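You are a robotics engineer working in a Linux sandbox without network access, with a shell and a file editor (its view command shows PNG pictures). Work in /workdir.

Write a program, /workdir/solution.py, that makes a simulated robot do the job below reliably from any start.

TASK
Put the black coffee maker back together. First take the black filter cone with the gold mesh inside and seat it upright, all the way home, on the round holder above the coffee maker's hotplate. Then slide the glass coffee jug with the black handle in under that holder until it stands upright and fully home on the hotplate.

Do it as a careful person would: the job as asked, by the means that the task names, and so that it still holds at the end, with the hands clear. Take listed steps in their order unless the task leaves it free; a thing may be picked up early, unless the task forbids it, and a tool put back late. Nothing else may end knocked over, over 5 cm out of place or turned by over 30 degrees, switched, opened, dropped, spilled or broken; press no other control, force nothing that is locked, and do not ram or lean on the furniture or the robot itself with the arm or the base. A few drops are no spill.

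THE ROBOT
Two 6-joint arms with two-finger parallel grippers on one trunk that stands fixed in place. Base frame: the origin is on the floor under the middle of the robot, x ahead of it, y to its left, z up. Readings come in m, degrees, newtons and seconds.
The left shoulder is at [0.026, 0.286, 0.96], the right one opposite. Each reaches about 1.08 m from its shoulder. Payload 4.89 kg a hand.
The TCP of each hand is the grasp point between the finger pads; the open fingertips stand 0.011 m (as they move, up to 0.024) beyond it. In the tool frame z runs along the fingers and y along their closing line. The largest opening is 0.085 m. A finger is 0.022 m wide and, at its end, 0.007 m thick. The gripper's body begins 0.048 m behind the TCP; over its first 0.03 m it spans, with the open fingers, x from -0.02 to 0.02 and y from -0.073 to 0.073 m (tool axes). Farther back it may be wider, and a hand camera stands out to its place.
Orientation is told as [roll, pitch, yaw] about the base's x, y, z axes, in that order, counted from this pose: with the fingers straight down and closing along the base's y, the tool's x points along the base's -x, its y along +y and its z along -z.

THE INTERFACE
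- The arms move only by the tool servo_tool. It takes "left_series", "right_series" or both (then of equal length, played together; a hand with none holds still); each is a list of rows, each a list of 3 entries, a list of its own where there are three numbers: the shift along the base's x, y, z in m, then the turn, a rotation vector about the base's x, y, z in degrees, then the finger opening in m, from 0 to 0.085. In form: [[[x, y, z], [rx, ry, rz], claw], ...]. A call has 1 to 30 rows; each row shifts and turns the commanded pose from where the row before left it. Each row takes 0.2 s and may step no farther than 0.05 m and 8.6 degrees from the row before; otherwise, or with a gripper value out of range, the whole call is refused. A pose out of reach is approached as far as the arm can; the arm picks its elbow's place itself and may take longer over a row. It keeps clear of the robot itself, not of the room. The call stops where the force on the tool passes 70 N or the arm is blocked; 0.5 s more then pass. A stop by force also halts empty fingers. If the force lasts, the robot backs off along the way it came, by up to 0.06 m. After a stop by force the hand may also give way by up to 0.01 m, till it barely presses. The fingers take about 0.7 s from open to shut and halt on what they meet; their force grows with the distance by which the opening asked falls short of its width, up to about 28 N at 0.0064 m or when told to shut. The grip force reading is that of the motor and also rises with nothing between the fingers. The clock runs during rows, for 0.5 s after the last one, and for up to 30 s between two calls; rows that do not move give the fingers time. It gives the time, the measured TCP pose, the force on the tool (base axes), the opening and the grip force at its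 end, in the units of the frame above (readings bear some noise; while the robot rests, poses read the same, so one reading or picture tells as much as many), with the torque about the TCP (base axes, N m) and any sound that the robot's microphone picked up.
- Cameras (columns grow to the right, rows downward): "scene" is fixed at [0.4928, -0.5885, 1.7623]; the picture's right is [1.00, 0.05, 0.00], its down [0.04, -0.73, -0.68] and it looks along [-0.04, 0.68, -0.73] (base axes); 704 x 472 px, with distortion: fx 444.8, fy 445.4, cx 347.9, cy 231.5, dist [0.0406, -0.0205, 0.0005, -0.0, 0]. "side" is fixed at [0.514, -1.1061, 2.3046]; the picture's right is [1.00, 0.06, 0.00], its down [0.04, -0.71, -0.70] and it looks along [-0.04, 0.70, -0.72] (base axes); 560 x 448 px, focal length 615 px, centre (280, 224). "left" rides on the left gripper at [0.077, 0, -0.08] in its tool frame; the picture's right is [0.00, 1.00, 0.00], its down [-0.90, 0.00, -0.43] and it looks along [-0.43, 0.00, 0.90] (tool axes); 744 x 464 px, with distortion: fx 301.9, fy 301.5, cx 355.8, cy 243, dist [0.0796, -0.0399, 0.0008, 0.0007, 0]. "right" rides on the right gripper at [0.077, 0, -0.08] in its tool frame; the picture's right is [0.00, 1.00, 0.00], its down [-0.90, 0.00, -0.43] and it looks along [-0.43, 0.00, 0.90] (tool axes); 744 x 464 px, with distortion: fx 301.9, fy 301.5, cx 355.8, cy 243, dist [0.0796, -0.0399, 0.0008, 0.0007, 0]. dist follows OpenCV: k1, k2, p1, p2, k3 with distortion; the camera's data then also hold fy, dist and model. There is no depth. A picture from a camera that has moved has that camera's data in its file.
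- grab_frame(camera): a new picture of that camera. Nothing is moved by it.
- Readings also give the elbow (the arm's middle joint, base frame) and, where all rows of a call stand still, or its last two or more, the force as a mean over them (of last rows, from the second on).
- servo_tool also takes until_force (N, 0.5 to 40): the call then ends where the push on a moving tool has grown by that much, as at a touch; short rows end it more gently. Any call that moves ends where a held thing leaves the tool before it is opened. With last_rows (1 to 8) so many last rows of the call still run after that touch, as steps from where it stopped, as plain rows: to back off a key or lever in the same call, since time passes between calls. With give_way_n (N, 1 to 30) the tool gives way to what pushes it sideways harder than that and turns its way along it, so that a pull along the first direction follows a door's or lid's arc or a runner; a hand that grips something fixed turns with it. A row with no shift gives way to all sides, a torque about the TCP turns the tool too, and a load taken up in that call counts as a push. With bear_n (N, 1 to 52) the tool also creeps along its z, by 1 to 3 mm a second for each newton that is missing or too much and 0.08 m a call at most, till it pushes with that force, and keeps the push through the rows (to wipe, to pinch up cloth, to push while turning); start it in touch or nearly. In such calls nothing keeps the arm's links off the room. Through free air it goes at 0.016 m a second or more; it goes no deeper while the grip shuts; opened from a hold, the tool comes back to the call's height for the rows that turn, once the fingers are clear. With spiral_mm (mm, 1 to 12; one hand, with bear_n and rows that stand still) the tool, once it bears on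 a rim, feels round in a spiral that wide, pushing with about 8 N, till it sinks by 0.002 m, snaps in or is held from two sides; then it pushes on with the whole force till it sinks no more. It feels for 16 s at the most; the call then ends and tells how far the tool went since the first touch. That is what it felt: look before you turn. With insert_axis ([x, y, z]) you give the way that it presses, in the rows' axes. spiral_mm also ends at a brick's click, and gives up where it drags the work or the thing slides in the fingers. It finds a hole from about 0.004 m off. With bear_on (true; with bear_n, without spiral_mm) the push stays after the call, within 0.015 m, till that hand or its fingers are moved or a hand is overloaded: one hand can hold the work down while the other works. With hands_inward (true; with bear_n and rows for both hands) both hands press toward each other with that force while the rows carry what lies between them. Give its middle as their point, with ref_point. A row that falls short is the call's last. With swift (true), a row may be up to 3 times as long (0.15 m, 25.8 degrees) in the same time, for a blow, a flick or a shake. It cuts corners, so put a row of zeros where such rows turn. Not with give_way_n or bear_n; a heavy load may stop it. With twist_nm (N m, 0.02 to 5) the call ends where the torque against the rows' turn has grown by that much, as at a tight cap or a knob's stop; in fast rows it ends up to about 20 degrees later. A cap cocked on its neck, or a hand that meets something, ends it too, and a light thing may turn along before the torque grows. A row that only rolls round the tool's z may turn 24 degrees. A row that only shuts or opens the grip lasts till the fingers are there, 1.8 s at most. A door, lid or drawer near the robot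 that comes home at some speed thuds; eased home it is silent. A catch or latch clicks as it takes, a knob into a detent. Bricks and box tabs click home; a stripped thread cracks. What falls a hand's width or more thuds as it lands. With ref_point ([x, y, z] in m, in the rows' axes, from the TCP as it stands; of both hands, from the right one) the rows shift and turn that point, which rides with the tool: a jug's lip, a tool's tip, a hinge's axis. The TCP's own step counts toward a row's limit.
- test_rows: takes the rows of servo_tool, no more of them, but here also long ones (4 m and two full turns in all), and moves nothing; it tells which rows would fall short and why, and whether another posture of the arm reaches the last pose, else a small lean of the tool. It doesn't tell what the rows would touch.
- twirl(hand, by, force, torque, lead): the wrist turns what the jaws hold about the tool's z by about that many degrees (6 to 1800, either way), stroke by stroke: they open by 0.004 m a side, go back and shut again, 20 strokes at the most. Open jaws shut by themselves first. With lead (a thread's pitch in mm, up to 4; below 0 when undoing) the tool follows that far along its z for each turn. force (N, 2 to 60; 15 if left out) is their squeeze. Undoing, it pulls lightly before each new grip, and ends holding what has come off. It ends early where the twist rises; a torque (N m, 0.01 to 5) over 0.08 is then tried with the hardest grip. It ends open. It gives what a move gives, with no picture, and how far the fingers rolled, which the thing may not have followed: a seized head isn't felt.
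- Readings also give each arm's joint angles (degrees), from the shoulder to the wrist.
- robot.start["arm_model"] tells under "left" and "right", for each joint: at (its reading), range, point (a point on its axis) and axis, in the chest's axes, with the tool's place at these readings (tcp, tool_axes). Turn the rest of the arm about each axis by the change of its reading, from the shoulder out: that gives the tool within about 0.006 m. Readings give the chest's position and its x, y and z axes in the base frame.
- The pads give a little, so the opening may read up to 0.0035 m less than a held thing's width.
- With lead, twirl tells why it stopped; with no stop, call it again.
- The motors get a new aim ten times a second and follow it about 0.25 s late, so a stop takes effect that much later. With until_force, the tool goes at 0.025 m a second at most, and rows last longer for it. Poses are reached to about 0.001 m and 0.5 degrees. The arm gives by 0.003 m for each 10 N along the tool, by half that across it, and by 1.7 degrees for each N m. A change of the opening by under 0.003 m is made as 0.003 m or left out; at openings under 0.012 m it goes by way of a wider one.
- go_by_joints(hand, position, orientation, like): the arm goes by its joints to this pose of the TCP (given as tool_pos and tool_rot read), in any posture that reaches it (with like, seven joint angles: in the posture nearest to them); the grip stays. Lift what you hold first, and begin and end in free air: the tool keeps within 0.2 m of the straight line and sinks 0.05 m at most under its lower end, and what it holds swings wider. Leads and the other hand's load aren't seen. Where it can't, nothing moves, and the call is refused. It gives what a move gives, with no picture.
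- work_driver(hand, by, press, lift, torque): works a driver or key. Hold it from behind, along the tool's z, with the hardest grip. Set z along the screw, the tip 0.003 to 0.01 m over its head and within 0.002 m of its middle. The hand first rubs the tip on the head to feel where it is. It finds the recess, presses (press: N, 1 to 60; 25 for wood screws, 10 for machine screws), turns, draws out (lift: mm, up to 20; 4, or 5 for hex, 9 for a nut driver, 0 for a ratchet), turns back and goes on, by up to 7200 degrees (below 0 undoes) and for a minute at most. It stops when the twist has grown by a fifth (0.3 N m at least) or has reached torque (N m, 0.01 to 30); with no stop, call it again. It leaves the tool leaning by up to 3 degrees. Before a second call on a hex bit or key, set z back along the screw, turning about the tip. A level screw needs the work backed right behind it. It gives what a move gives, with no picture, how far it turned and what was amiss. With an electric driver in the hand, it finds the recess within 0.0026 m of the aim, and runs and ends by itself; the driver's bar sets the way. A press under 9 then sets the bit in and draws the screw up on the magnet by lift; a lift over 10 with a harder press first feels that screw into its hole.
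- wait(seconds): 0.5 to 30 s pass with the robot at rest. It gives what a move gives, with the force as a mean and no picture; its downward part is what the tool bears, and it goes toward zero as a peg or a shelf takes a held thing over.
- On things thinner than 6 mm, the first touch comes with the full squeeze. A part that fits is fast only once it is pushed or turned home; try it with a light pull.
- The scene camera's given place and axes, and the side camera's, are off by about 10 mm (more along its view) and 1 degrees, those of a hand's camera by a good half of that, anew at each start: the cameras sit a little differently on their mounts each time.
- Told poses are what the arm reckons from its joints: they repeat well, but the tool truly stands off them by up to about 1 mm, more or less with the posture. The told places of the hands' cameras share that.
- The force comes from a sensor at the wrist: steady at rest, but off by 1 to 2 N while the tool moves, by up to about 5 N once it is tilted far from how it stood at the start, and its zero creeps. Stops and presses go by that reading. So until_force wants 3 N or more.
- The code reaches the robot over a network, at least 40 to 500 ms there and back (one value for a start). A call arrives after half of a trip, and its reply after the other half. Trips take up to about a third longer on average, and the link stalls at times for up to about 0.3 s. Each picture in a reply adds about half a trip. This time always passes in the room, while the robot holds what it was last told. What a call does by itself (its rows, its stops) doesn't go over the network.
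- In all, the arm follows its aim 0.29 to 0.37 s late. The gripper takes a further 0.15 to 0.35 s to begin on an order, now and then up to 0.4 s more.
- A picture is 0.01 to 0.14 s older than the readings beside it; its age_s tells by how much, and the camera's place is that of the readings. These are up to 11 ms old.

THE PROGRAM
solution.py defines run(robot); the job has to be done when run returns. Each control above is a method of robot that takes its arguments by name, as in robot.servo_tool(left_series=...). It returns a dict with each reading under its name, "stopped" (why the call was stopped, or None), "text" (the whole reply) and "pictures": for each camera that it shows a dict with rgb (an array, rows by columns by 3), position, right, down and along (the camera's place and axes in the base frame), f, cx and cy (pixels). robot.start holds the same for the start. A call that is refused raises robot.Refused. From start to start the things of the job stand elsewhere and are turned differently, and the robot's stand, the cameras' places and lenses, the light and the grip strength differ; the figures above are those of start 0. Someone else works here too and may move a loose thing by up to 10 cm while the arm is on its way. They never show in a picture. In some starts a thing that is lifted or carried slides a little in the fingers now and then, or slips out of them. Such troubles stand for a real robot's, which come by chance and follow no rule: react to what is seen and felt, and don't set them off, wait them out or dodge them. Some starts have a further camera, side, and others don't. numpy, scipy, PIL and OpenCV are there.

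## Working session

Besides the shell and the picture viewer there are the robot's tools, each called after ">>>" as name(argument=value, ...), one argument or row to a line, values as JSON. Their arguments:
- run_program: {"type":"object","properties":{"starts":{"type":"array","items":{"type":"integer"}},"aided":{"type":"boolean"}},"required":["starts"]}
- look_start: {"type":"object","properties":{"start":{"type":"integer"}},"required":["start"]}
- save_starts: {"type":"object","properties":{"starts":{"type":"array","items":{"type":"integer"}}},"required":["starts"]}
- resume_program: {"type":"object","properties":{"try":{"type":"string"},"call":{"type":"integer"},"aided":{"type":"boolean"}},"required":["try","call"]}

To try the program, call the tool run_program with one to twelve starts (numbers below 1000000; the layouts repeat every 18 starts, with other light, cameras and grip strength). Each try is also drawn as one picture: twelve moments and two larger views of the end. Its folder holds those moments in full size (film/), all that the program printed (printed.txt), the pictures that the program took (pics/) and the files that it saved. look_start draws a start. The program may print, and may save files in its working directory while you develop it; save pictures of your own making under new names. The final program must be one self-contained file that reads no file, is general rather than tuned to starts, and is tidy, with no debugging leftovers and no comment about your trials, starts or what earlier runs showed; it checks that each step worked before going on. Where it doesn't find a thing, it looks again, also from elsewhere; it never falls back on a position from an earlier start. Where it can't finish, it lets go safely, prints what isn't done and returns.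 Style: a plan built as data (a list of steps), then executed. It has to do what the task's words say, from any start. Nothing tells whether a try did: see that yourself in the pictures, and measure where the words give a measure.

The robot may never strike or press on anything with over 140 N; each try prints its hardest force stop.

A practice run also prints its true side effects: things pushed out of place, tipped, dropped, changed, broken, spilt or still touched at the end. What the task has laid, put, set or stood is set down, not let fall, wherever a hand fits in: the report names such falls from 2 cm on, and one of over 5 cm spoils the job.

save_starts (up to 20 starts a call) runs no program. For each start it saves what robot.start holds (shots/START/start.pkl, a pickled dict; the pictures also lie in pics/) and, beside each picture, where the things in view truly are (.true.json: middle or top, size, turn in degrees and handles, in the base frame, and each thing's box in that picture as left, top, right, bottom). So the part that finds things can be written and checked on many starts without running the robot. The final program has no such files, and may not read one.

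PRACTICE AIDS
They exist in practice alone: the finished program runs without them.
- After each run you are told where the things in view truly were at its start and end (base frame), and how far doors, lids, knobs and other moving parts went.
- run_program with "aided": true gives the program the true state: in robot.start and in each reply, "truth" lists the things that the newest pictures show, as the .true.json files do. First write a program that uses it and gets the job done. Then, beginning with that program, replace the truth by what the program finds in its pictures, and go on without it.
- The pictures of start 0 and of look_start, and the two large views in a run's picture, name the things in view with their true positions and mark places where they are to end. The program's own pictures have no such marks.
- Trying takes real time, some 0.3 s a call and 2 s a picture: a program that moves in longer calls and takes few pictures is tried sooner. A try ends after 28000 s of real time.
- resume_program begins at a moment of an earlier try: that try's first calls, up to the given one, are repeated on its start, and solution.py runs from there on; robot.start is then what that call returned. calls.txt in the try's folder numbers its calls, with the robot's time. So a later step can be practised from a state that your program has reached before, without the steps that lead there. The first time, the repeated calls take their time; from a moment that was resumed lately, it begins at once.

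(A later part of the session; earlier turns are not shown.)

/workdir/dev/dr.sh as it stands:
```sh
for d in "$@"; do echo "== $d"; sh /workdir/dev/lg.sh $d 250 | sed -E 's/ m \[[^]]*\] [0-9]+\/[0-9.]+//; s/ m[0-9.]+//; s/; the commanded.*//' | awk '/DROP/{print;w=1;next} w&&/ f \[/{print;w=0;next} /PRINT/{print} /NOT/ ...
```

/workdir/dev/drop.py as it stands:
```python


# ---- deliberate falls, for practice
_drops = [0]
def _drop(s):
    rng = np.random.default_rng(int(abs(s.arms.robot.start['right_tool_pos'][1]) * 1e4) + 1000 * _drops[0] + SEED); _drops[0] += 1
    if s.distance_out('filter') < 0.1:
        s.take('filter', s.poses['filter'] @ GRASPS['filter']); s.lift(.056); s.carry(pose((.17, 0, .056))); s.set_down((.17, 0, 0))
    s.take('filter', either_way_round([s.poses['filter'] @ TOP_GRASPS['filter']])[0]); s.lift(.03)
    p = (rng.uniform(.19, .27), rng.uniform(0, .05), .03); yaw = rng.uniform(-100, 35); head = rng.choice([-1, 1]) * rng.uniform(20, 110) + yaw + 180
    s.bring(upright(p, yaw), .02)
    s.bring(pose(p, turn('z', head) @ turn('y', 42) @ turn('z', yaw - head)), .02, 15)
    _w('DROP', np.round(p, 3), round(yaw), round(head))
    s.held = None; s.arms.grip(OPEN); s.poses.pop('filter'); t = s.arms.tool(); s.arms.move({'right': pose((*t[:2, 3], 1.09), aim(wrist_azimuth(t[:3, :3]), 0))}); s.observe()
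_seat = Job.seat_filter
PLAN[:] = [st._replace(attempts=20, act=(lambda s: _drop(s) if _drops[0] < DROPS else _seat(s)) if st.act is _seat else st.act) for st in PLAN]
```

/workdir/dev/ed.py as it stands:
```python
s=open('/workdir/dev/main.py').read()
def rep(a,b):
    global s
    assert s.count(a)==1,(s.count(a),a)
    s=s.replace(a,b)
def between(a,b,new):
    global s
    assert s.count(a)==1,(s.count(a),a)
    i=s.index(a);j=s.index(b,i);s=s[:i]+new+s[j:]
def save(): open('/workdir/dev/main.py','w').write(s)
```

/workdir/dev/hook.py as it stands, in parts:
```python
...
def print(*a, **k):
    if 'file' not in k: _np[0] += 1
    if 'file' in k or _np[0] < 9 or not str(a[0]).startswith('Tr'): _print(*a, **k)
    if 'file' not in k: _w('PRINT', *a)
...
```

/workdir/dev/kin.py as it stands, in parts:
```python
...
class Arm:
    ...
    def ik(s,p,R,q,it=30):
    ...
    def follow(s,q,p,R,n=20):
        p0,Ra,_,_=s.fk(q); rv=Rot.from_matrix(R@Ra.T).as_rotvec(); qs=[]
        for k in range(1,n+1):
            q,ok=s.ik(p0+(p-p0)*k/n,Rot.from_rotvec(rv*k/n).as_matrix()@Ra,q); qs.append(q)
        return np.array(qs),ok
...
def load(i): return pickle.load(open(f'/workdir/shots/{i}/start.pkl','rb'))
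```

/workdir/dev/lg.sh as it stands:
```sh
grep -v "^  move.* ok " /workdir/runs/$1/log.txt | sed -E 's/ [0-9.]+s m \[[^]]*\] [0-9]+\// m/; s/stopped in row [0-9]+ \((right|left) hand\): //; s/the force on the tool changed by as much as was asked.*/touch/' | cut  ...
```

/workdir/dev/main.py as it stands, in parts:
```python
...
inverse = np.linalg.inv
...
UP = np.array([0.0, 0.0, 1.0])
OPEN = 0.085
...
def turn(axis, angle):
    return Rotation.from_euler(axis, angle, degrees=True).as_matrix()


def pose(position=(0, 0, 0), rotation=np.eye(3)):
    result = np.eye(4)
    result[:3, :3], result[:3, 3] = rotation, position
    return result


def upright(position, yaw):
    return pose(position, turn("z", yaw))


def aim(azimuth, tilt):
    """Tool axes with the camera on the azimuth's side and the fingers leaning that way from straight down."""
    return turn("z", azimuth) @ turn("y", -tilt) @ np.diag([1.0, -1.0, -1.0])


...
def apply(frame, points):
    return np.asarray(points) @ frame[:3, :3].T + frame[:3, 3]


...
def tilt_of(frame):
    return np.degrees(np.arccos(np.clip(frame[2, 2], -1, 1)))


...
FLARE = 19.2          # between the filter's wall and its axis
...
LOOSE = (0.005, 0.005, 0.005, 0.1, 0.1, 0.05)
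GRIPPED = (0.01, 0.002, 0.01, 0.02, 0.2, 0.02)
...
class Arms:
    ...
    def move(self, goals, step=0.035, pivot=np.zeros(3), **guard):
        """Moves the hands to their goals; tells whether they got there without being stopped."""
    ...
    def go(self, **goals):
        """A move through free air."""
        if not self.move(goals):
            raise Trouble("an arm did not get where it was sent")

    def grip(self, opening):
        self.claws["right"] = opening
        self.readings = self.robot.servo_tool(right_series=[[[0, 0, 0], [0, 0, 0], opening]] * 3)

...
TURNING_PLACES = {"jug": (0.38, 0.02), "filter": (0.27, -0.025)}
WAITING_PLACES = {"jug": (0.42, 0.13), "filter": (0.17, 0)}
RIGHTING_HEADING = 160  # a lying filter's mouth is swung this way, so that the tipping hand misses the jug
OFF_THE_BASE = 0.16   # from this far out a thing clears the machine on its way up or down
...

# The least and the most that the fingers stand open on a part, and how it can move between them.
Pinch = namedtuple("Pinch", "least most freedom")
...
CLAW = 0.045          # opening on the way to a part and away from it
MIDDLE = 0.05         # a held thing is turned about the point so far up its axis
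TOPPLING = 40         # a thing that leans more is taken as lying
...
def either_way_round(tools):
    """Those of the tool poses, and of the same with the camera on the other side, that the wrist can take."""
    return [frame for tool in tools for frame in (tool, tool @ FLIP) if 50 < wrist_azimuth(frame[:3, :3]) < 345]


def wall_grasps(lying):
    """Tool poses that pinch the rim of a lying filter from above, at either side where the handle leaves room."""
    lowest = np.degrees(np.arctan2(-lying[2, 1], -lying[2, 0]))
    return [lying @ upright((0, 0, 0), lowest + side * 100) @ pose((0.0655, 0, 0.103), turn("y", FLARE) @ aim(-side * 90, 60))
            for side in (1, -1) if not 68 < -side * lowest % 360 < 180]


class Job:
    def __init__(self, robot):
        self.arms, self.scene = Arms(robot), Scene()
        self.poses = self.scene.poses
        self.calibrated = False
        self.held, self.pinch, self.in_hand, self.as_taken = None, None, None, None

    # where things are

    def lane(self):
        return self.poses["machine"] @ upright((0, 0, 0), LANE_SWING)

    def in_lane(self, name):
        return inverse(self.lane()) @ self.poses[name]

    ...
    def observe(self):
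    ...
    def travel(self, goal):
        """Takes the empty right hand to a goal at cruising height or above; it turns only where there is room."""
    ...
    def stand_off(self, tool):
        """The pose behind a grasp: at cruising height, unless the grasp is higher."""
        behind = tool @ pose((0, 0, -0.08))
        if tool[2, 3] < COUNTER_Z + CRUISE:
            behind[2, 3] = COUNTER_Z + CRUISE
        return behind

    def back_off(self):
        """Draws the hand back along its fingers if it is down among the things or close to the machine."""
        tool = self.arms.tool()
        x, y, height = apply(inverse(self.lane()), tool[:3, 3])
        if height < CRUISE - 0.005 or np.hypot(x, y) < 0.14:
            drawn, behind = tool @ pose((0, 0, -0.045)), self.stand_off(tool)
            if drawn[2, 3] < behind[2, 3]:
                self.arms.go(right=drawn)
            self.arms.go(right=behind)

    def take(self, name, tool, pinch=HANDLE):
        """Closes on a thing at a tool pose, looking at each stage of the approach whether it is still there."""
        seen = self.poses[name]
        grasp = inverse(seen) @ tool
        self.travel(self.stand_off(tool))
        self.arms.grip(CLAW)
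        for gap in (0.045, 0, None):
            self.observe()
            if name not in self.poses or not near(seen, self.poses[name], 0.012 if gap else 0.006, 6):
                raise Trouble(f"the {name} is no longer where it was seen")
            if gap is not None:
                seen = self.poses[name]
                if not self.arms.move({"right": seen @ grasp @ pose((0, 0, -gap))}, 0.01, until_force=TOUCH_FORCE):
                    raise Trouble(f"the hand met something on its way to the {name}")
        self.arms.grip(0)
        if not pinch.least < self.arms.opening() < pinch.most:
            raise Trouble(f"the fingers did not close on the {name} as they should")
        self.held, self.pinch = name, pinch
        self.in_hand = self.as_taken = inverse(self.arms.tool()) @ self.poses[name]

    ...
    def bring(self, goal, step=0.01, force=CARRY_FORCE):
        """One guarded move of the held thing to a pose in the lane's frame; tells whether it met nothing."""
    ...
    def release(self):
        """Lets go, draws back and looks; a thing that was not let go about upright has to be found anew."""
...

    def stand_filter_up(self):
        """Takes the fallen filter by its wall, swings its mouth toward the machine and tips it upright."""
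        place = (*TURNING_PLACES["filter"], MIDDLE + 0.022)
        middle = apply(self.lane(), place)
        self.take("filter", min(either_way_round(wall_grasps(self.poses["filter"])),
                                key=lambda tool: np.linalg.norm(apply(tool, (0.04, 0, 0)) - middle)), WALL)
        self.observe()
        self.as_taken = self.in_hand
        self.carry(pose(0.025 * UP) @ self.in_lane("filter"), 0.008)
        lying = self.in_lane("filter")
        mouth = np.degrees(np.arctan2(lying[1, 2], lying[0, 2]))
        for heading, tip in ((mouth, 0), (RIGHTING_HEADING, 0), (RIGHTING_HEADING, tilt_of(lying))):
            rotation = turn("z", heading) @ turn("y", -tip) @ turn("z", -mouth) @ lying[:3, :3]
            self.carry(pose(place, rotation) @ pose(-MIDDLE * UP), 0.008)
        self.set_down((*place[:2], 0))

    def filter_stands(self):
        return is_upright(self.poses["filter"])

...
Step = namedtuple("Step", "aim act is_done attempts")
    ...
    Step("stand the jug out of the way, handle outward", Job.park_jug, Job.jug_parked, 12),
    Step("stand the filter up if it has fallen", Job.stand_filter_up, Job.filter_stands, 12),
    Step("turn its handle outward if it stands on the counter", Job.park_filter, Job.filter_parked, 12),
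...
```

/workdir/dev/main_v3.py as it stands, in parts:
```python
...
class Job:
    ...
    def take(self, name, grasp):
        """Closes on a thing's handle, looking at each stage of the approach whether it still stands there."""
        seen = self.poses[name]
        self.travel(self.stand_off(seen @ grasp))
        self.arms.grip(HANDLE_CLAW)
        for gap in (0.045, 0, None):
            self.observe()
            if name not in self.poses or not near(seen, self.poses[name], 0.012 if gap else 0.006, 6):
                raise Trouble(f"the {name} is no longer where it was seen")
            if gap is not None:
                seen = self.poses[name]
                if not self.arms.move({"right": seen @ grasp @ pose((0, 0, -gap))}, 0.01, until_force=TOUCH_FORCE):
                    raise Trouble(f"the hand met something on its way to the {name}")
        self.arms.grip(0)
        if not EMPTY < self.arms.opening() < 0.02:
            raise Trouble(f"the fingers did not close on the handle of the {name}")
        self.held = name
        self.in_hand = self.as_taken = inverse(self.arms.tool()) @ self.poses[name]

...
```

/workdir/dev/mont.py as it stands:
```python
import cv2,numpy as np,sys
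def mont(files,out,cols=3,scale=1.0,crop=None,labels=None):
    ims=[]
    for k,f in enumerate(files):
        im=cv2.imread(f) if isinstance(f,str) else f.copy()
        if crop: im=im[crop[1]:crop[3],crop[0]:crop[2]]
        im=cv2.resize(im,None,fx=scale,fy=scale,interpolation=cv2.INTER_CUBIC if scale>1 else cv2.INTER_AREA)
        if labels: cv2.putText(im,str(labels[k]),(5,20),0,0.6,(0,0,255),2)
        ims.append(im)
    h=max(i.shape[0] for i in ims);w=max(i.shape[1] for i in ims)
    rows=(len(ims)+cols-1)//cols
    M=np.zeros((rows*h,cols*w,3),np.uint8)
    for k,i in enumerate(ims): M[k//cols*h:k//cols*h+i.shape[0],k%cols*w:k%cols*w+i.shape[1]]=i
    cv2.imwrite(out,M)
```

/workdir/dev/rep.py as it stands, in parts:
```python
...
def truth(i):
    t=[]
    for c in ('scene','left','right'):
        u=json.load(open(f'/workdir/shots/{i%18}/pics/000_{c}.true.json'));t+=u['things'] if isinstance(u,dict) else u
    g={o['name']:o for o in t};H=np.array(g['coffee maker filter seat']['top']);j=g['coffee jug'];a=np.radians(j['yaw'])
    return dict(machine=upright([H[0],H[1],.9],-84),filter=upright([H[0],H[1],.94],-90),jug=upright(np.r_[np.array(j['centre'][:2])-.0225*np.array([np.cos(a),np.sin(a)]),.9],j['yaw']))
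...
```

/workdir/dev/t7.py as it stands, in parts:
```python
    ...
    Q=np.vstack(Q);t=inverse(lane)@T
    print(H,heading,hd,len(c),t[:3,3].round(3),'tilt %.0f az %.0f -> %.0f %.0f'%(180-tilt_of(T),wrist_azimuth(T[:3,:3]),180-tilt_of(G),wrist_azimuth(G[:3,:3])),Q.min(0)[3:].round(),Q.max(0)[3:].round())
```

```bash
cd /workdir; for r in 017_start1 017_start3 017_start4; do echo == $r; grep -m1 -B5 -A3 "PRINT Trouble: \(an arm\|the hand\)" runs/$r/log.txt | sed -E 's/ [0-9.]+s m \[[^]]*\] [0-9]+\// m/; s/; the commanded.*//' | cut -c1-220; done; N=9 sh dev/dr.sh 017_start4
```

```text
== 017_start1
  move 188.4 ok [0.4591, -0.1223, 1.0893] [-0.3, -15.0, -3.8] F [1.0, -0.3, 0.3] 0.0851 [25, -6, 0, 108, 115, 97, 28] 
look 25 - m0.89 j [419.3 125.5 0.0 | 0.0 -0.0 -0.1] 195/0.93
  move 216.2 ok [0.5804, -0.1004, 1.0901] [-0.4, -14.9, -3.8] F [-0.1, 0.5, 0.0] 0.0851 [22, 9, 0, 93, 115, 97, 25] 
  move 218.9 ok [0.5804, -0.1, 1.0904] [3.9, 10.7, 57.9] F [1.1, 0.3, -0.2] 0.0851 [20, 21, 0, 70, 80, 93, -37] 
  move 221.2 NOT [0.6631, 0.0743, 1.0886] [3.7, 11.1, 57.4] F [0.4, 0.0, -0.4] 0.0851 [30, 61, 0, 1, 51, 92, -27] 
PRINT Trouble: an arm did not get where it was sent
  move 224.1 NOT [0.6636, 0.0747, 1.0881] [3.7, 11.0, 57.3] F [0.5, 0.6, -1.3] 0.0452 [30, 61, 0, 1, 51, 92, -27] 
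PRINT Trouble: an arm did not get where it was sent
  move 225.0 NOT [0.6647, 0.0757, 1.0879] [3.6, 10.8, 57.3] F [0.4, 0.1, -0.6] 0.0452 [30, 61, 0, 1, 51, 92, -27] 
== 017_start3
  move 219.4 ok [0.5824, -0.1006, 1.0901] [0.3, -14.6, -3.3] F [-0.8, -0.5, -0.8] 0.0851 [21, 9, 0, 93, 115, 96, 24] 
  move 222.2 ok [0.582, -0.1005, 1.0903] [3.9, 11.1, 61.0] F [-1.3, 0.4, 0.6] 0.0851 [20, 22, 0, 70, 80, 94, -40] 
  move 224.5 ok [0.6366, 0.0785, 1.09] [4.1, 11.8, 61.5] F [-1.4, -6.5, 1.3] 0.0848 [32, 52, 0, 20, 59, 92, -29] 
look 26 - m0.86 f [211.2 0.7 34.0 | -41.3 -62.9 -26.9] 484/0.75 j [421.9 123.8 0.0 | 0.0 -0.0 -1.0] 129/0.90
  move 230.6 NOT [0.6353, 0.0793, 1.074] [4.3, 11.8, 61.0] F [-1.2, -0.6, 2.6] 0.0449 [32, 50, 0, 25, 63, 92, -29] stopped in row 3 (right hand): the force on the tool changed by as much as was asked; the 
PRINT Trouble: the hand met something on its way to the filter
  move 233.5 ok [0.6473, 0.0899, 1.0894] [3.6, 11.5, 60.9] F [-0.6, 0.4, 0.3] 0.0449 [32, 61, 0, 2, 51, 92, -28] 
look 27 - m0.87 f [211.3 0.7 33.7 | -41.2 -62.9 -26.9] 488/0.75 j [422.3 123.3 0.0 | 0.0 -0.0 -1.1] 129/0.89
  move 236.6 NOT [0.6472, 0.0898, 1.0893] [3.7, 11.6, 60.9] F [-0.4, 0.2, 0.7] 0.0449 [32, 61, 0, 2, 51, 92, -28] 
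== 017_start4
  move 753.4 ok [0.5103, -0.1733, 1.0899] [0.1, -14.8, -3.1] F [0.3, -0.2, 0.0] 0.0851 [16, -5, 0, 108, 116, 95, 18] 
look 103 - m0.89 j [418.5 129.2 -0.0 | 0.0 -0.0 -0.2] 203/0.93
  move 781.2 ok [0.6317, -0.1499, 1.0896] [0.1, -14.7, -3.1] F [0.1, -0.4, 0.3] 0.0851 [15, 11, 0, 90, 115, 94, 17] 
  move 782.9 ok [0.6322, -0.15, 1.0902] [-3.2, 9.3, 4.3] F [0.0, -0.2, 0.6] 0.0851 [14, 24, 0, 67, 81, 92, 9] 
  move 785.0 NOT [0.7977, -0.1408, 1.0896] [-3.3, 9.2, 3.8] F [0.2, -0.3, 0.5] 0.0851 [12, 61, 0, 2, 54, 92, 8] 
PRINT Trouble: an arm did not get where it was sent
look 104 - m0.89 f [244.1 55.6 32.6 | -20.2 -77.5 -81.7] 335/0.78 j [418.0 129.6 -0.0 | 0.0 -0.0 -0.2] 473/0.67
  move 790.1 NOT [0.7991, -0.141, 1.0887] [-3.2, 9.2, 3.9] F [0.4, 0.1, 0.5] 0.0452 [12, 61, 0, 2, 53, 92, 8] 
PRINT Trouble: an arm did not get where it was sent
== 017_start4
PRINT Trouble: the jug is no longer where it was seen
  move 166.8 NOT [0.7042, -0.166, 1.0296] [-31.9, -21.6, -97.4] F [0.0, 0.5, -0.4] 0.0137 [13, 65, 0, 3, 31, 96, 118] 
DROP [0.231 0.029 0.03 ] -10 117
look 28 - f [266.4 -13.5 32.6 | 61.1 40.7 5.9] 585/0.74 j [418.9 129.7 0.0 | 0.0 -0.0 0.2] 564/0.82
DROP [0.265 0.029 0.03 ] -20 247
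look 54 - f [282.1 24.3 33.2 | 70.4 22.4 -22.4] 597/0.78 j [418.2 129.9 -0.0 | 0.0 -0.0 0.1] 93/0.91
DROP [0.268 0.014 0.03 ] 18 170
look 79 - f [245.6 7.3 34.0 | -42.9 -62.1 -28.9] 475/0.76 j [419.3 125.9 -0.0 | 0.0 -0.0 -0.4] 118/0.91
DROP [0.261 0.03  0.03 ] -97 128
```

```bash
cd /workdir/dev && cat > e3.py <<'EOF'
from ed import *
between('''# The least and the most that''','''MIDDLE = ''','''# The opening on the way to a part and back, the least and the most when shut on it, and how it can move when held.
Pinch = namedtuple("Pinch", "claw least most freedom")
HANDLE = Pinch(0.045, 0.007, 0.02, GRIPPED)
WALL = Pinch(0.045, 0.003, 0.011, LOOSE)
FOOT = Pinch(OPEN, 0.05, 0.08, LOOSE)
''')
rep('''RIGHTING_HEADING = 160 ''','''ROOMY = (0.3, -0.03)  # over this place the wrist has the most room and reach
RIGHTING_HEADING = 160 ''')
between('''def wall_grasps(lying):''','''class Job:''','''def lowest_side(lying):
    """The direction in which a lying filter meets the counter, counted about its axis from the handle."""
    return np.degrees(np.arctan2(-lying[2, 1], -lying[2, 0]))


def wall_grasps(lying):
    """Tool poses that pinch the rim of a lying filter from above, at either side where the handle leaves room."""
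    return [lying @ upright((0, 0, 0), lowest_side(lying) + side * 100)
            @ pose((0.0655, 0, 0.103), turn("y", FLARE) @ aim(-side * 90, 60))
            for side in (1, -1) if not 68 < -side * lowest_side(lying) % 360 < 180]


def foot_grasp(lying):
    """The tool pose that takes a lying filter across its foot, leaning away from its mouth."""
    return lying @ upright((0, 0, 0), lowest_side(lying)) @ pose((-0.004, 0, 0.004), aim(0, 98))


''')
rep('''        self.held, self.pinch, self.in_hand, self.as_taken = None, None, None, None''','''        self.held, self.pinch, self.in_hand, self.as_taken = None, HANDLE, None, None''')
rep('''            if drawn[2, 3] < behind[2, 3]:
                self.arms.go(right=drawn)
            self.arms.go(right=behind)
''','''            if drawn[2, 3] < behind[2, 3]:
                self.arms.move({"right": drawn})
            self.arms.move({"right": behind})

    def awkwardness(self, tool):
        """How far the wrist, and to a lesser degree the camera, would be from where there is most room."""
        wrist, camera = apply(inverse(self.lane()) @ tool, [(0, 0, -0.24), (0.08, 0, -0.08)])[:, :2] - ROOMY
        return np.linalg.norm(wrist) + 0.1 * np.linalg.norm(camera)

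    def handiest(self, tools):
        return min(either_way_round(tools), key=self.awkwardness)
''')
rep('''        self.travel(self.stand_off(tool))
        self.arms.grip(CLAW)
''','''        self.travel(self.stand_off(tool))
        self.pinch = pinch
        self.arms.grip(pinch.claw)
''')
rep('''        self.held, self.pinch = name, pinch
''','''        self.held = name
''')
rep('''        self.arms.grip(CLAW)
''','''        self.arms.grip(self.pinch.claw)
''')
between('''    def stand_filter_up(self):''','''        self.observe()
        self.as_taken''','''    def way_to_turning_place(self):
        return np.r_[TURNING_PLACES["filter"] - apply(self.in_lane("filter"), MIDDLE * UP)[:2], 0]

    def draw_filter_out(self):
        """Takes the fallen filter by its foot and slides it to the turning place."""
        self.take("filter", self.handiest([foot_grasp(self.poses["filter"])]), FOOT)
        for shift in (0.005 * UP, self.way_to_turning_place(), -0.005 * UP):
            self.bring(pose(shift) @ self.in_lane("filter"))
        self.release()

    def filter_has_room(self):
        if self.filter_stands() or np.linalg.norm(self.way_to_turning_place()) < 0.025:
            return True
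        return self.awkwardness(self.handiest(wall_grasps(self.poses["filter"]))) < 0.155

    def stand_filter_up(self):
        """Takes the fallen filter by its wall, swings its mouth toward the machine and tips it upright."""
        place = (*TURNING_PLACES["filter"], MIDDLE + 0.022)
        self.take("filter", self.handiest(wall_grasps(self.poses["filter"])), WALL)
''')
rep('''    Step("stand the filter up if it has fallen"''','''    Step("draw the filter into the open if it has fallen", Job.draw_filter_out, Job.filter_has_room, 6),
    Step("stand it up if it has fallen"''')
save()
EOF
python e3.py && cat > t9.py <<'EOF'
from rep import *
from kin import Arm
import itertools
print(sorted({tuple(np.round(truth(i)['machine'][:2,3],3)) for i in range(18)}))
st=pickle.load(open('/workdir/shots/0/start.pkl','rb'));A=Arm(st,'right')
class R: start=st
j=Job(R)
def lying(mid,heading,handle):
    return upright((*mid,0),heading)@pose((-0.048,0,0.032),turn('y',73)@turn('z',handle))
for H in ((.648,.12),(.548,.22)):
  j.poses['machine']=upright((*H,.9),-84);lane=j.lane()
  T0=lane@pose((.27,0,.19),aim(180,57));q0=A.follow([9,27,99,151,27,118],T0[:3,3],T0[:3,:3])[0][-1]
  for mid in ((.16,-.04),(.16,.03),(.16,.1),(.23,-.04),(.23,.05),(.23,.12),(.3,.08),(.27,-.025)):
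    o=''
    for heading in range(0,360,30):
        j.poses['filter']=L=lane@lying(mid,heading,60)
        w=j.filter_has_room();T=j.handiest(wall_grasps(L) if w else [foot_grasp(L)]);S=j.stand_off(T);q=q0
        for G in between(T0,S,12,np.zeros(3))[1:]: q,ok=A.ik(G[:3,3],G[:3,:3],q)
        c=apply(inverse(lane)@T,[(0,0,-.24),(.09,0,-.08),(-.058,0,-.1)])
        o+=' %s%3d/%2d'%('W' if w else 'f',q[2] if ok else -1,100*np.linalg.norm(c[:,:2],axis=1).min())
    print(H[0],'%.2f %5.2f'%mid,o)
print(180-tilt_of(foot_grasp(L)), (inverse(lane)@foot_grasp(lane@lying((.2,0),0,60))).round(3))
EOF
python t9.py
```

```text
[(np.float64(0.548), np.float64(0.17)), (np.float64(0.548), np.float64(0.22)), (np.float64(0.598), np.float64(0.12)), (np.float64(0.598), np.float64(0.17)), (np.float64(0.598), np.float64(0.22)), (np.float64(0.648), np.float64(0.12)), (np.float64(0.648), np.float64(0.17)), (np.float64(0.648), np.float64(0.22))]
0.648 0.16 -0.04  W 73/17 W 85/20 W 72/21 W 57/20 f107/19 f104/19 f 92/19 f 72/19 f 48/16 W 96/21 W 94/20 W 86/19
0.648 0.16  0.03  W 84/17 W 74/19 W 58/17 f 92/16 f 99/17 f 95/19 f 81/19 f 58/19 f 21/16 W 87/20 W 84/20 W 74/20
0.648 0.16  0.10  W 72/18 W 60/20 f-66/ 9 f 83/16 f 90/19 f 84/20 f 67/21 f 37/18 W 72/17 W 77/22 W 73/23 W 76/15
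0.648 0.23 -0.04  W 78/21 W 90/24 W 77/25 W 64/26 W 53/25 f108/23 f 95/23 f 76/23 f 55/23 W102/27 W 99/27 W 91/22
0.648 0.23  0.05  W 86/24 W 75/22 W 60/24 f 98/23 f102/24 f 96/26 f 81/23 W 77/19 W 87/24 W 91/27 W 86/28 W 90/21
0.648 0.23  0.12  W 74/25 f-48/11 f 73/15 f 88/23 f 92/26 f 85/27 f 67/25 W 66/17 W 77/24 W 80/29 W 76/21 W 80/23
0.648 0.30  0.08  W 85/28 f-68/17 f 88/22 f100/30 f102/32 f 94/30 W 66/18 W 80/23 W 89/31 W 91/35 W 89/27 W 91/29
0.648 0.27 -0.03  W 99/25 W 89/27 W 77/29 W 64/30 W 54/29 W 50/23 W 79/18 W 91/25 W100/30 W103/31 W100/31 W 90/26
0.548 0.16 -0.04  W 80/17 W 91/20 W 79/21 W 65/20 f106/19 f108/19 f 99/19 f 83/19 f 60/16 W 96/21 W 97/20 W 91/19
0.548 0.16  0.03  W 89/17 W 82/19 W 69/17 f 90/16 f101/17 f101/19 f 90/19 f 71/19 f 44/16 W 89/20 W 89/20 W 82/20
0.548 0.16  0.10  W 80/18 W 71/20 f 64/ 9 f 84/16 f 93/19 f 92/20 f 80/21 f 57/18 W 74/17 W 81/22 W 80/23 W 81/15
0.548 0.23 -0.04  W 87/21 W 97/24 W 86/25 W 74/26 W 62/25 f114/23 f104/23 f 88/23 f 68/23 W104/27 W104/27 W 98/22
0.548 0.23  0.05  W 93/24 W 85/22 W 72/24 f 98/23 f106/24 f104/26 f 93/23 W 78/19 W 89/24 W 95/27 W 94/28 W 95/21
0.548 0.23  0.12  W 84/25 f-48/11 f 74/15 f 91/23 f 99/26 f 95/27 f 82/25 W 69/17 W 81/24 W 87/29 W 81/21 W 86/23
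0.548 0.30  0.08  W 95/28 f 69/17 f 89/22 f103/30 f109/32 f105/30 W 70/18 W 84/23 W 94/31 W 98/35 W 94/27 W 98/29
0.548 0.27 -0.03  W105/25 W 98/27 W 87/29 W 75/30 W 65/29 W 59/23 W 78/18 W 91/25 W101/30 W107/31 W106/31 W 99/26
25.00000000000003 [[ 0.906  0.     0.423  0.155]
 [-0.    -1.     0.     0.   ]
 [ 0.423 -0.    -0.906  0.037]
 [ 0.     0.     0.     1.   ]]
```

```bash
cd /workdir/dev && cat > e4.py <<'EOF'
from ed import *
rep('''        return self.awkwardness(self.handiest(wall_grasps(self.poses["filter"]))) < 0.155
''','''        by_wall, by_foot = (self.awkwardness(self.handiest(tools))
                            for tools in (wall_grasps(self.poses["filter"]), [foot_grasp(self.poses["filter"])]))
        return by_wall < max(0.145, by_foot)
''')
save()
EOF
python e4.py; sed -i 's/for H in ((.648,.12),(.548,.22)):/for H in ((.648,.22),):/' t9.py; python t9.py | sed -n 2,9p; sed -i 's/Q.min(0)\[3:\]/Q.min(0)[2:]/' t7.py; python t7.py | grep " 60 " | tail -4; for i in $(seq 0 17); do python - <<EOF
from rep import *
print($i,truth($i)['machine'][:2,3].round(2),end='; ')
EOF
done
```

```text
0.648 0.16 -0.04  W 63/17 W 77/20 W 62/21 W 43/20 f 97/19 f 97/19 f 86/19 f 65/19 f 34/16 W 85/21 W 85/20 W 77/19
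0.648 0.16  0.03  W 75/17 W 65/19 W 47/17 f 79/16 f 89/17 f 87/19 f 74/19 f 49/19 W 69/19 W 76/20 W 75/20 W 65/20
0.648 0.16  0.10  W 63/18 W 50/20 W 22/19 f 70/16 f 80/19 f 76/20 f 60/21 W-39/10 W 58/17 W 66/22 W 63/23 W 65/15
0.648 0.23 -0.04  W 71/21 W 83/24 W 70/25 W 54/26 W 38/25 f103/23 f 91/23 f 71/23 f 46/23 W 94/27 W 92/27 W 84/22
0.648 0.23  0.05  W 79/24 W 69/22 W 51/24 f 87/23 f 94/24 f 91/26 f 76/23 W 63/19 W 77/24 W 82/27 W 79/28 W 82/21
0.648 0.23  0.12  W 67/25 W 54/24 f 58/15 f 77/23 f 85/26 f 80/27 f 62/25 W-51/17 W 66/24 W 71/29 W 65/21 W 71/23
0.648 0.30  0.08  W 80/28 f 51/17 f 76/22 f 91/30 f 97/32 f 91/30 W 52/18 W 69/23 W 81/31 W 85/35 W 80/27 W 84/29
0.648 0.27 -0.03  W 93/25 W 84/27 W 71/29 W 56/30 W 41/29 W 33/23 W 65/18 W 80/25 W 91/30 W 96/31 W 94/31 W 85/26
(0.648, 0.22) 45 60 4 [0.319 0.038 0.073] tilt 11 az 111 -> 62 237 [ 54.  86.  36. -31.] [170.  97.  99.]
(0.648, 0.22) 135 60 3 [0.161 0.038 0.073] tilt 11 az 243 -> 62 257 [ 21.  52.  35. -65.] [185.  97.  89.]
(0.648, 0.22) 225 60 4 [ 0.252 -0.029  0.073] tilt 11 az 333 -> 62 257 [  27.   42.   36. -126.] [185. 108.  81.]
(0.648, 0.22) 315 60 3 [ 0.228 -0.029  0.073] tilt 11 az 201 -> 62 57 [54. 84. 36.  5.] [170. 101. 159.]
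0 [0.55 0.17]; 1 [0.6  0.17]; 2 [0.55 0.22]; 3 [0.6  0.17]; 4 [0.65 0.12]; 5 [0.6  0.12]; 6 [0.55 0.22]; 7 [0.6  0.17]; 8 [0.6  0.17]; 9 [0.6  0.17]; 10 [0.65 0.22]; 11 [0.6  0.12]; 12 [0.65 0.17]; 13 [0.6  0.22]; 14 [0.55 0.22]; 15 [0.6  0.17]; 16 [0.65 0.17]; 17 [0.6  0.17]; 
```

```bash
cd /workdir && (cat dev/main.py dev/hook.py; echo "SEED, DROPS = 0, 4"; cat dev/drop.py) > solution.py && python -c "import solution"; rm -f log.txt; python -m pyflakes dev/main.py 2>&1 | head
```

```text
python3.13: No module named pyflakes
```

>>> run_program(
  starts=[1,3,10],
)

```text
start 1: the program ran to its end; ended at 994 s after 510 calls; force stops 0; side effects: none; picture: runs/018_start1/film.png
truly, at the start (base frame, m): permanent mesh coffee filter middle [0.598, 0.152, 0.988], turned -90.0 degrees; coffee maker filter seat top [0.598, 0.17, 1.098], turned -84.0 degrees; coffee jug middle [0.605, -0.039, 0.962], turned 89.0 degrees; coffee maker water tank middle [0.581, 0.33, 1.133], turned -84.0 degrees; microwave timer dial middle [0.683, -0.153, 1.529], turned to 0.0 degrees (shut 0.0, open 300.0); coffee maker switch middle [0.518, 0.127, 0.921], slid to -0.0 (shut 0.0, open 0.003); coffee maker middle [0.59, 0.245, 1.077], turned -84.0 degrees; hood light button middle [0.616, -0.39, 1.476], slid to -0.0 (shut 0.0, open 0.003)
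truly, at the end (base frame, m): permanent mesh coffee filter middle [0.597, 0.152, 1.146], turned -93.0 degrees; coffee maker filter seat top [0.598, 0.17, 1.098], turned -84.0 degrees; coffee jug middle [0.597, 0.147, 1.002], turned -93.0 degrees; coffee maker hotplate top [0.598, 0.17, 0.94], turned -84.0 degrees; coffee maker switch middle [0.518, 0.127, 0.921], slid to -0.0 (shut 0.0, open 0.003); kitchen roll middle [0.85, -0.125, 1.021], turned -90.0 degrees; coffee maker water tank middle [0.581, 0.33, 1.133], turned -84.0 degrees; kitchen roll holder middle [0.85, -0.125, 1.062], turned -90.0 degrees; toaster cancel button middle [0.818, 0.036, 0.936], slid to -0.0 (shut 0.0, open 0.002); coffee maker middle [0.59, 0.245, 1.077], turned -84.0 degrees; toaster lever middle [0.874, 0.103, 1.023], slid to -0.0 (shut 0.0, open 0.072); microwave timer dial middle [0.683, -0.153, 1.529], turned to 0.0 degrees (shut 0.0, open 300.0); toaster browning dial middle [0.873, 0.012, 0.936], turned to 100.0 degrees (shut 0.0, open 250.0); kitchen roll middle [0.92, -0.24, 1.012], turned -90.0 degrees; cutlery drawer middle [0.656, -0.16, 0.777], slid to 0.0 (shut 0.0, open 0.408); toaster middle [0.884, 0.131, 0.99], turned -20.0 degrees
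truly, parts that move: microwave timer dial turns from 0 (shut) to 300 (open) degrees: 0 at the start, 0 to 0 on the way, 0 at the end; coffee maker switch slides from 0 (shut) to 3 (open) mm: -0 at the start, -0 to -0 on the way, -0 at the end; hood light button slides from 0 (shut) to 3 (open) mm: -0 at the start, -0 to -0 on the way, -0 at the end; toaster cancel button slides from 0 (shut) to 2 (open) mm: -0 at the start, -0 to -0 on the way, -0 at the end; toaster lever slides from 0 (shut) to 72 (open) mm: -0 at the start, -0 to -0 on the way, -0 at the end; toaster browning dial turns from 0 (shut) to 250 (open) degrees: 100 at the start, 100 to 100 on the way, 100 at the end; cutlery drawer slides from 0 (shut) to 408 (open) mm: 0 at the start, 0 to 0 on the way, 0 at the end; socket switch turns from -7 (shut) to 7 (open) degrees: -7 at the start, -7 to -7 on the way, -7 at the end
Trouble: the filter has slid in the fingers
Done: the filter is seated on its holder and the jug stands home on the hotplate.

start 3: the program ran to its end; ended at 874 s after 463 calls; force stops 0; side effects: none; picture: runs/018_start3/film.png
truly, at the start (base frame, m): permanent mesh coffee filter middle [0.598, 0.152, 0.988], turned -90.0 degrees; coffee maker filter seat top [0.598, 0.17, 1.098], turned -84.0 degrees; coffee jug middle [0.631, -0.167, 0.962], turned 94.0 degrees; coffee maker hotplate top [0.598, 0.17, 0.94], turned -84.0 degrees; coffee maker water tank middle [0.581, 0.329, 1.133], turned -84.0 degrees; coffee maker middle [0.59, 0.245, 1.077], turned -84.0 degrees; coffee maker switch middle [0.518, 0.127, 0.921], slid to -0.0 (shut 0.0, open 0.003); microwave timer dial middle [0.683, -0.154, 1.529], turned to 0.0 degrees (shut 0.0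, open 300.0); hood light button middle [0.616, -0.39, 1.476], slid to -0.0 (shut 0.0, open 0.003); microwave door middle [0.711, 0.081, 1.576], turned to 0.0 degrees (shut 0.0, open 100.0); coffee maker plug middle [0.76, 0.438, 1.1], turned 0.0 degrees
truly, at the end (base frame, m): permanent mesh coffee filter middle [0.596, 0.153, 1.146], turned -92.0 degrees; coffee maker filter seat top [0.598, 0.17, 1.098], turned -84.0 degrees; coffee jug middle [0.597, 0.146, 1.002], turned -93.0 degrees; coffee maker hotplate top [0.598, 0.17, 0.94], turned -84.0 degrees; coffee maker switch middle [0.518, 0.127, 0.921], slid to -0.0 (shut 0.0, open 0.003); kitchen roll middle [0.85, -0.125, 1.021], turned -90.0 degrees; coffee maker water tank middle [0.581, 0.329, 1.133], turned -84.0 degrees; kitchen roll holder middle [0.85, -0.125, 1.062], turned -90.0 degrees; toaster cancel button middle [0.818, 0.036, 0.936], slid to -0.0 (shut 0.0, open 0.002); coffee maker middle [0.59, 0.245, 1.077], turned -84.0 degrees; toaster lever middle [0.874, 0.103, 1.023], slid to -0.0 (shut 0.0, open 0.072); microwave timer dial middle [0.683, -0.154, 1.529], turned to 0.0 degrees (shut 0.0, open 300.0); toaster browning dial middle [0.873, 0.012, 0.936], turned to 100.0 degrees (shut 0.0, open 250.0); kitchen roll middle [0.92, -0.24, 1.012], turned -90.0 degrees; cutlery drawer middle [0.656, -0.16, 0.777], slid to 0.0 (shut 0.0, open 0.408); toaster middle [0.884, 0.131, 0.99], turned -20.0 degrees
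truly, parts that move: coffee maker switch slides from 0 (shut) to 3 (open) mm: -0 at the start, -0 to -0 on the way, -0 at the end; microwave timer dial turns from 0 (shut) to 300 (open) degrees: 0 at the start, 0 to 0 on the way, 0 at the end; hood light button slides from 0 (shut) to 3 (open) mm: -0 at the start, -0 to -0 on the way, -0 at the end; microwave door turns from 0 (shut) to 100 (open) degrees: 0 at the start, 0 to 0 on the way, 0 at the end; toaster cancel button slides from 0 (shut) to 2 (open) mm: -0 at the start, -0 to -0 on the way, -0 at the end; toaster lever slides from 0 (shut) to 72 (open) mm: -0 at the start, -0 to -0 on the way, -0 at the end; toaster browning dial turns from 0 (shut) to 250 (open) degrees: 100 at the start, 100 to 100 on the way, 100 at the end; cutlery drawer slides from 0 (shut) to 408 (open) mm: 0 at the start, 0 to 0 on the way, 0 at the end
Trouble: the filter is no longer where it was seen
Trouble: an arm did not get where it was sent
Trouble: an arm did not get where it was sent
Done: the filter is seated on its holder and the jug stands home on the hotplate.

start 10: the program ran to its end; ended at 958 s after 517 calls; force stops 0; side effects: none; picture: runs/018_start10/film.png
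truly, at the start (base frame, m): permanent mesh coffee filter middle [0.648, 0.202, 0.988], turned -90.0 degrees; coffee maker filter seat top [0.648, 0.22, 1.098], turned -84.0 degrees; coffee jug middle [0.608, -0.024, 0.962], turned -166.0 degrees; coffee maker hotplate top [0.648, 0.22, 0.94], turned -84.0 degrees; coffee maker water tank middle [0.631, 0.379, 1.133], turned -84.0 degrees; microwave timer dial middle [0.733, -0.104, 1.529], turned to 0.0 degrees (shut 0.0, open 300.0)
truly, at the end (base frame, m): permanent mesh coffee filter middle [0.647, 0.202, 1.146], turned -94.0 degrees; coffee maker filter seat top [0.648, 0.22, 1.098], turned -84.0 degrees; coffee jug middle [0.647, 0.197, 1.002], turned -93.0 degrees; coffee maker hotplate top [0.648, 0.22, 0.94], turned -84.0 degrees; coffee maker switch middle [0.568, 0.177, 0.921], slid to -0.0 (shut 0.0, open 0.003); kitchen roll middle [0.9, -0.075, 1.021], turned -90.0 degrees; coffee maker water tank middle [0.631, 0.379, 1.133], turned -84.0 degrees; kitchen roll holder middle [0.9, -0.075, 1.062], turned -90.0 degrees; toaster cancel button middle [0.868, 0.086, 0.936], slid to -0.0 (shut 0.0, open 0.002); coffee maker middle [0.64, 0.295, 1.077], turned -84.0 degrees; toaster lever middle [0.924, 0.152, 1.023], slid to -0.0 (shut 0.0, open 0.072); microwave timer dial middle [0.733, -0.104, 1.529], turned to 0.0 degrees (shut 0.0, open 300.0); toaster browning dial middle [0.923, 0.062, 0.936], turned to 100.0 degrees (shut 0.0, open 250.0); kitchen roll middle [0.97, -0.19, 1.012], turned -90.0 degrees; cutlery drawer middle [0.706, -0.11, 0.777], slid to 0.0 (shut 0.0, open 0.408); toaster middle [0.934, 0.181, 0.99], turned -20.0 degrees
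truly, parts that move: microwave timer dial turns from 0 (shut) to 300 (open) degrees: 0 at the start, 0 to 0 on the way, 0 at the end; coffee maker switch slides from 0 (shut) to 3 (open) mm: -0 at the start, -0 to -0 on the way, -0 at the end; toaster cancel button slides from 0 (shut) to 2 (open) mm: -0 at the start, -0 to -0 on the way, -0 at the end; toaster lever slides from 0 (shut) to 72 (open) mm: -0 at the start, -0 to -0 on the way, -0 at the end; toaster browning dial turns from 0 (shut) to 250 (open) degrees: 100 at the start, 100 to 100 on the way, 100 at the end; cutlery drawer slides from 0 (shut) to 408 (open) mm: 0 at the start, 0 to 0 on the way, 0 at the end; oven temperature knob turns from 0 (shut) to 250 (open) degrees: 0 at the start, 0 to 0 on the way, 0 at the end; utensil drawer slides from 0 (shut) to 408 (open) mm: 0 at the start, 0 to 0 on the way, 0 at the end
Trouble: the filter slipped out of the fingers
Done: the filter is seated on its holder and the jug stands home on the hotplate.
```

```bash
cd /workdir && sh dev/dr.sh 018_start1 018_start3 018_start10; for r in 018_start1 018_start3 018_start10; do echo == $r; grep -B3 -A1 "PRINT Trouble" runs/$r/log.txt | sed -E 's/ [0-9.]+s m \[[^]]*\] [0-9]+\// m/; s/; the commanded.*//; s/ m \[[^]]*\] [0-9]+\/[0-9.]+//' | cut -c1-190 | head -12; grep -E " 0\.0[5-7][0-9]* \[" runs/$r/log.txt | cut -c1-120 | head -4; done
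```

```text
== 018_start1
DROP [0.203 0.048 0.03 ] 10 162
look 26 - f [183.9 42.0 32.0 | -47.5 -57.9 -37.2] 291/0.78 j [420.7 126.1 -0.0 | 0.0 -0.0 -0.6] 110/0.93
  move 426.7 NOT [0.5728, -0.1135, 1.0451] [-14.5, -32.5, -174.7] F [-0.1, 0.6, -1.2] 0.0137 [11, 29, 0, 67, 64, 73, -175] 
DROP [0.258 0.012 0.03 ] -85 72
look 54 - f [261.3 10.3 -0.0 | 0.0 0.0 -99.9] 658/0.88 j [418.3 130.1 -0.0 | -0.0 -0.0 -0.3] 253/0.63
DROP [0.205 0.028 0.03 ] -94 131
look 70 - f [181.3 44.5 32.0 | -1.0 -84.5 -91.0] 292/0.80 j [419.5 127.8 -0.0 | -0.0 -0.0 -0.8] 109/0.91
PRINT Trouble: the filter has slid in the fingers
  move 773.9 NOT [0.5232, -0.0652, 1.018] [-0.3, 0.1, -151.4] F [0.5, 0.4, -1.2] 0.0137 [24, 13, 0, 94, 107, 90, 175] 
  move 794.5 NOT [0.548, -0.0727, 1.0192] [-36.3, -14.7, -176.3] F [-0.2, 0.0, -1.2] 0.0137 [8, 14, 0, 97, 100, 53, -175] 
DROP [0.195 0.009 0.03 ] -62 52
look 97 - f [180.2 11.2 -0.0 | 0.0 -0.0 -88.8] 644/0.81 j [418.2 131.9 -0.0 | -0.0 -0.0 -0.8] 108/0.88
PRINT Done: the filter is seated on its holder and the jug stands home on the hotplate.
== 018_start3
DROP [0.226 0.011 0.03 ] 8 155
look 26 - f [255.1 58.7 32.9 | -76.7 -1.6 53.2] 277/0.80 j [419.2 130.2 0.0 | 0.0 -0.0 -0.3] 326/0.86
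PRINT Trouble: the filter is no longer where it was seen
  move 451.9 NOT [0.5206, -0.0876, 1.0174] [-0.2, 0.5, -162.9] F [-0.5, 0.6, -0.3] 0.0135 [22, 10, 0, 97, 108, 90, -175] 
DROP [0.232 0.015 0.03 ] -68 25
look 57 - f [232.6 8.6 0.0 | -0.0 -0.0 -64.6] 612/0.92 j [418.7 130.3 0.0 | 0.0 -0.0 -0.3] 94/0.93
  move 460.4 NOT [0.5412, -0.0906, 1.0902] [0.0, -0.2, -163.4] F [-0.2, 0.1, -0.4] 0.0851 [21, 11, 0, 86, 96, 90, -176] 
PRINT Trouble: an arm did not get where it was sent
  move 466.2 NOT [0.561, -0.0934, 1.0896] [0.7, 0.0, -164.2] F [-1.4, 0.2, 1.4] 0.0452 [20, 13, 0, 83, 96, 91, -175] 
PRINT Trouble: an arm did not get where it was sent
DROP [0.226 0.019 0.03 ] -34 227
look 73 - f [232.0 -5.6 -0.0 | -0.0 0.0 -47.5] 694/0.92 j [418.7 129.7 -0.0 | 0.0 -0.0 0.3] 158/0.90
  move 673.9 NOT [0.5515, -0.0881, 1.03] [-14.1, -13.1, -169.9] F [-1.1, -0.1, 0.0] 0.0135 [15, 18, 0, 85, 91, 75, -175] 
DROP [0.226 0.023 0.03 ] -78 54
look 87 - f [226.1 12.5 0.0 | -0.0 -0.0 -52.2] 703/0.93 j [417.9 131.1 -0.0 | 0.0 -0.0 -0.0] 132/0.86
PRINT Done: the filter is seated on its holder and the jug stands home on the hotplate.
== 018_start10
DROP [0.243 0.026 0.03 ] -53 81
look 26 - f [249.1 61.2 31.7 | -65.5 -35.1 -47.9] 286/0.82 j [419.3 130.5 -0.0 | 0.0 -0.0 0.0] 443/0.76
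PRINT Trouble: the filter slipped out of the fingers
  move 460.8 NOT [0.5683, -0.0253, 1.0152] [10.6, 0.0, -145.6] F [0.1, -0.2, -1.4] 0.0135 [30, 22, 0, 84, 106, 101, 175] 
DROP [0.211 0.007 0.03 ] -53 216
look 61 - f [215.5 8.9 -0.0 | -0.0 -0.0 -83.7] 580/0.91 j [418.4 130.0 -0.0 | 0.0 -0.0 -0.6] 94/0.91
  move 558.4 NOT [0.6604, -0.0321, 1.0446] [-12.2, -30.3, -107.2] F [0.5, -0.7, -1.1] 0.0135 [26, 64, 0, 4, 37, 102, 140] 
DROP [0.218 0.015 0.03 ] -17 141
look 77 - f [233.6 -19.7 32.4 | 64.4 34.5 -3.5] 552/0.81 j [418.4 130.4 -0.0 | 0.0 -0.0 -0.2] 409/0.91
  move 756.7 NOT [0.5427, 0.0225, 0.986] [31.5, 11.2, -172.9] F [0.3, -0.9, -1.4] 0.0135 [42, 32, 0, 76, 96, 122, -139] 
DROP [0.23  0.008 0.03 ] -82 207
look 101 - f [251.4 10.8 0.0 | -0.0 -0.0 -123.7] 530/0.92 j [420.3 128.3 -0.0 | 0.0 -0.0 -0.6] 101/0.91
PRINT Done: the filter is seated on its holder and the jug stands home on the hotplate.
== 018_start1
look 81 filter 1.4s f [316.7 -41.4 61.6 | 22.5 -79.2 -59.2] 441/0.69
  move 681.0 ok [0.6085, -0.1357, 1.0263] [33.5, -59.6, 33.5] F [0.5, -2.1, -0.7] 0.0065 [-7, 14, 0, 122, 161, 28, -45] 
look 82 filter 1.0s f [270.8 -23.5 21.2 | 0.6 0.2 -77.2] 463/0.78 SLID [-2.0 0.6 -1.0 | 0.3 1.0 -6.8]
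PRINT Trouble: the filter has slid in the fingers
  move 684.8 NOT [0.6085, -0.1355, 1.004] [34.3, -59.6, 32.7] F [0.0, -2.0, -0.1] 0.0065 [-7, 17, 0, 124, 165, 27, -45] stopped in row 8 (right hand): the force on the tool changed by as muc
  move 232.1 ok [0.6318, -0.0154, 0.9404] [0.0, -25.0, 25.4] F [0.8, -0.5, -1.2] 0.0749 [24, 24, 0, 101, 151, 90, -1] 
  move 239.3 ok [0.5169, -0.117, 0.9399] [0.0, -25.0, 25.4] F [1.6, -0.9, -1.0] 0.0749 [18, 6, 0, 126, 157, 87, -7] 
  move 240.5 ok [0.517, -0.117, 0.9355] [0.0, -25.0, 25.4] F [0.8, -0.3, 0.5] 0.0749 [18, 7, 0, 126, 158, 87, -7] 
  move 601.0 ok [0.6329, -0.013, 0.9407] [0.1, -24.3, 31.5] F [0.3, 0.2, -0.8] 0.0745 [23, 25, 0, 101, 149, 86, -8] 
== 018_start3
  move 215.6 ok [0.5835, -0.1008, 1.0891] [0.1, -25.5, 29.4] F [0.7, 0.3, -0.5] 0.0848 [16, 4, 0, 104, 133, 84, -12] 
  move 216.9 ok [0.6154, -0.1037, 1.0898] [0.2, -25.3, 29.3] F [-0.4, -0.4, -0.9] 0.0848 [15, 7, 0, 100, 132, 84, -13] 
look 26 - m0.74 f [255.1 58.7 32.9 | -76.7 -1.6 53.2] 277/0.80 j [419.2 130.2 0.0 | 0.0 -0.0 -0.3] 326/0.86
PRINT Trouble: the filter is no longer where it was seen
look 27 - m0.74 f [255.1 58.6 33.0 | -76.8 -1.7 53.0] 277/0.80 j [419.2 130.1 0.0 | 0.0 -0.0 -0.5] 315/0.88
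--
  move 455.8 ok [0.5211, -0.0876, 1.0904] [-0.4, 0.0, -162.9] F [-0.9, 0.4, 0.1] 0.0851 [22, 8, 0, 89, 97, 90, -175] 
look 57 - m0.88 f [232.6 8.6 0.0 | -0.0 -0.0 -64.6] 612/0.92 j [418.7 130.3 0.0 | 0.0 -0.0 -0.3] 94/0.93
  move 460.4 NOT [0.5412, -0.0906, 1.0902] [0.0, -0.2, -163.4] F [-0.2, 0.1, -0.4] 0.0851 [21, 11, 0, 86, 96, 90, -176] 
PRINT Trouble: an arm did not get where it was sent
look 58 - m0.86 f [232.4 9.0 0.0 | 0.0 -0.0 -64.6] 650/0.92 j [418.3 130.3 0.0 | 0.0 -0.0 -0.3] 101/0.91
  move 466.2 NOT [0.561, -0.0934, 1.0896] [0.7, 0.0, -164.2] F [-1.4, 0.2, 1.4] 0.0452 [20, 13, 0, 83, 96, 91, -175] 
  move 247.2 ok [0.6447, -0.0863, 0.9409] [0.3, -25.2, 28.7] F [-0.2, -0.8, -1.3] 0.0749 [16, 21, 0, 106, 152, 84, -11] 
  move 253.3 ok [0.5213, -0.118, 0.9414] [0.3, -25.2, 28.7] F [0.4, 0.3, -1.2] 0.0749 [17, 6, 0, 126, 157, 85, -11] 
  move 254.6 ok [0.5211, -0.1181, 0.9371] [0.2, -25.4, 28.8] F [0.2, -0.7, 0.2] 0.0749 [17, 7, 0, 126, 158, 85, -11] 
== 018_start10
look 33 - m0.78 f [268.5 -70.6 32.8 | -67.2 -35.7 -47.5] 381/0.75 j [418.9 127.6 -0.0 | 0.0 -0.0 -0.7] 112/0.86
look 34 filter 1.1s f [275.4 -66.5 38.1 | -67.4 -39.4 -42.2] 382/0.64 SLID [7.2 3.5 5.0 | 2.7 -4.9 1.9]
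  move 285.3 ok [0.6631, 0.0148, 0.9989] [2.4, 10.0, 19.3] F [-0.3, 0.2, -1.2] 0.0027 [24, 41, 0, 52, 84, 87, 5] 
PRINT Trouble: the filter slipped out of the fingers
  move 288.5 ok [0.6708, 0.0152, 1.043] [2.4, 10.0, 19.3] F [-0.1, -0.1, -0.1] 0.0448 [24, 42, 0, 44, 77, 87, 5] 
  move 222.1 ok [0.6985, -0.0333, 0.94] [0.0, -27.0, -2.6] F [-1.1, 0.7, -1.1] 0.0724 [25, 31, 0, 91, 146, 102, 25] 
  move 228.5 ok [0.5669, -0.0464, 0.9402] [0.0, -27.0, -2.6] F [-0.3, -0.2, -0.9] 0.0724 [30, 19, 0, 110, 152, 104, 29] 
  move 229.7 ok [0.5669, -0.0465, 0.9351] [0.0, -27.1, -2.6] F [0.2, 0.4, 0.3] 0.0724 [30, 19, 0, 111, 153, 104, 29] 
```

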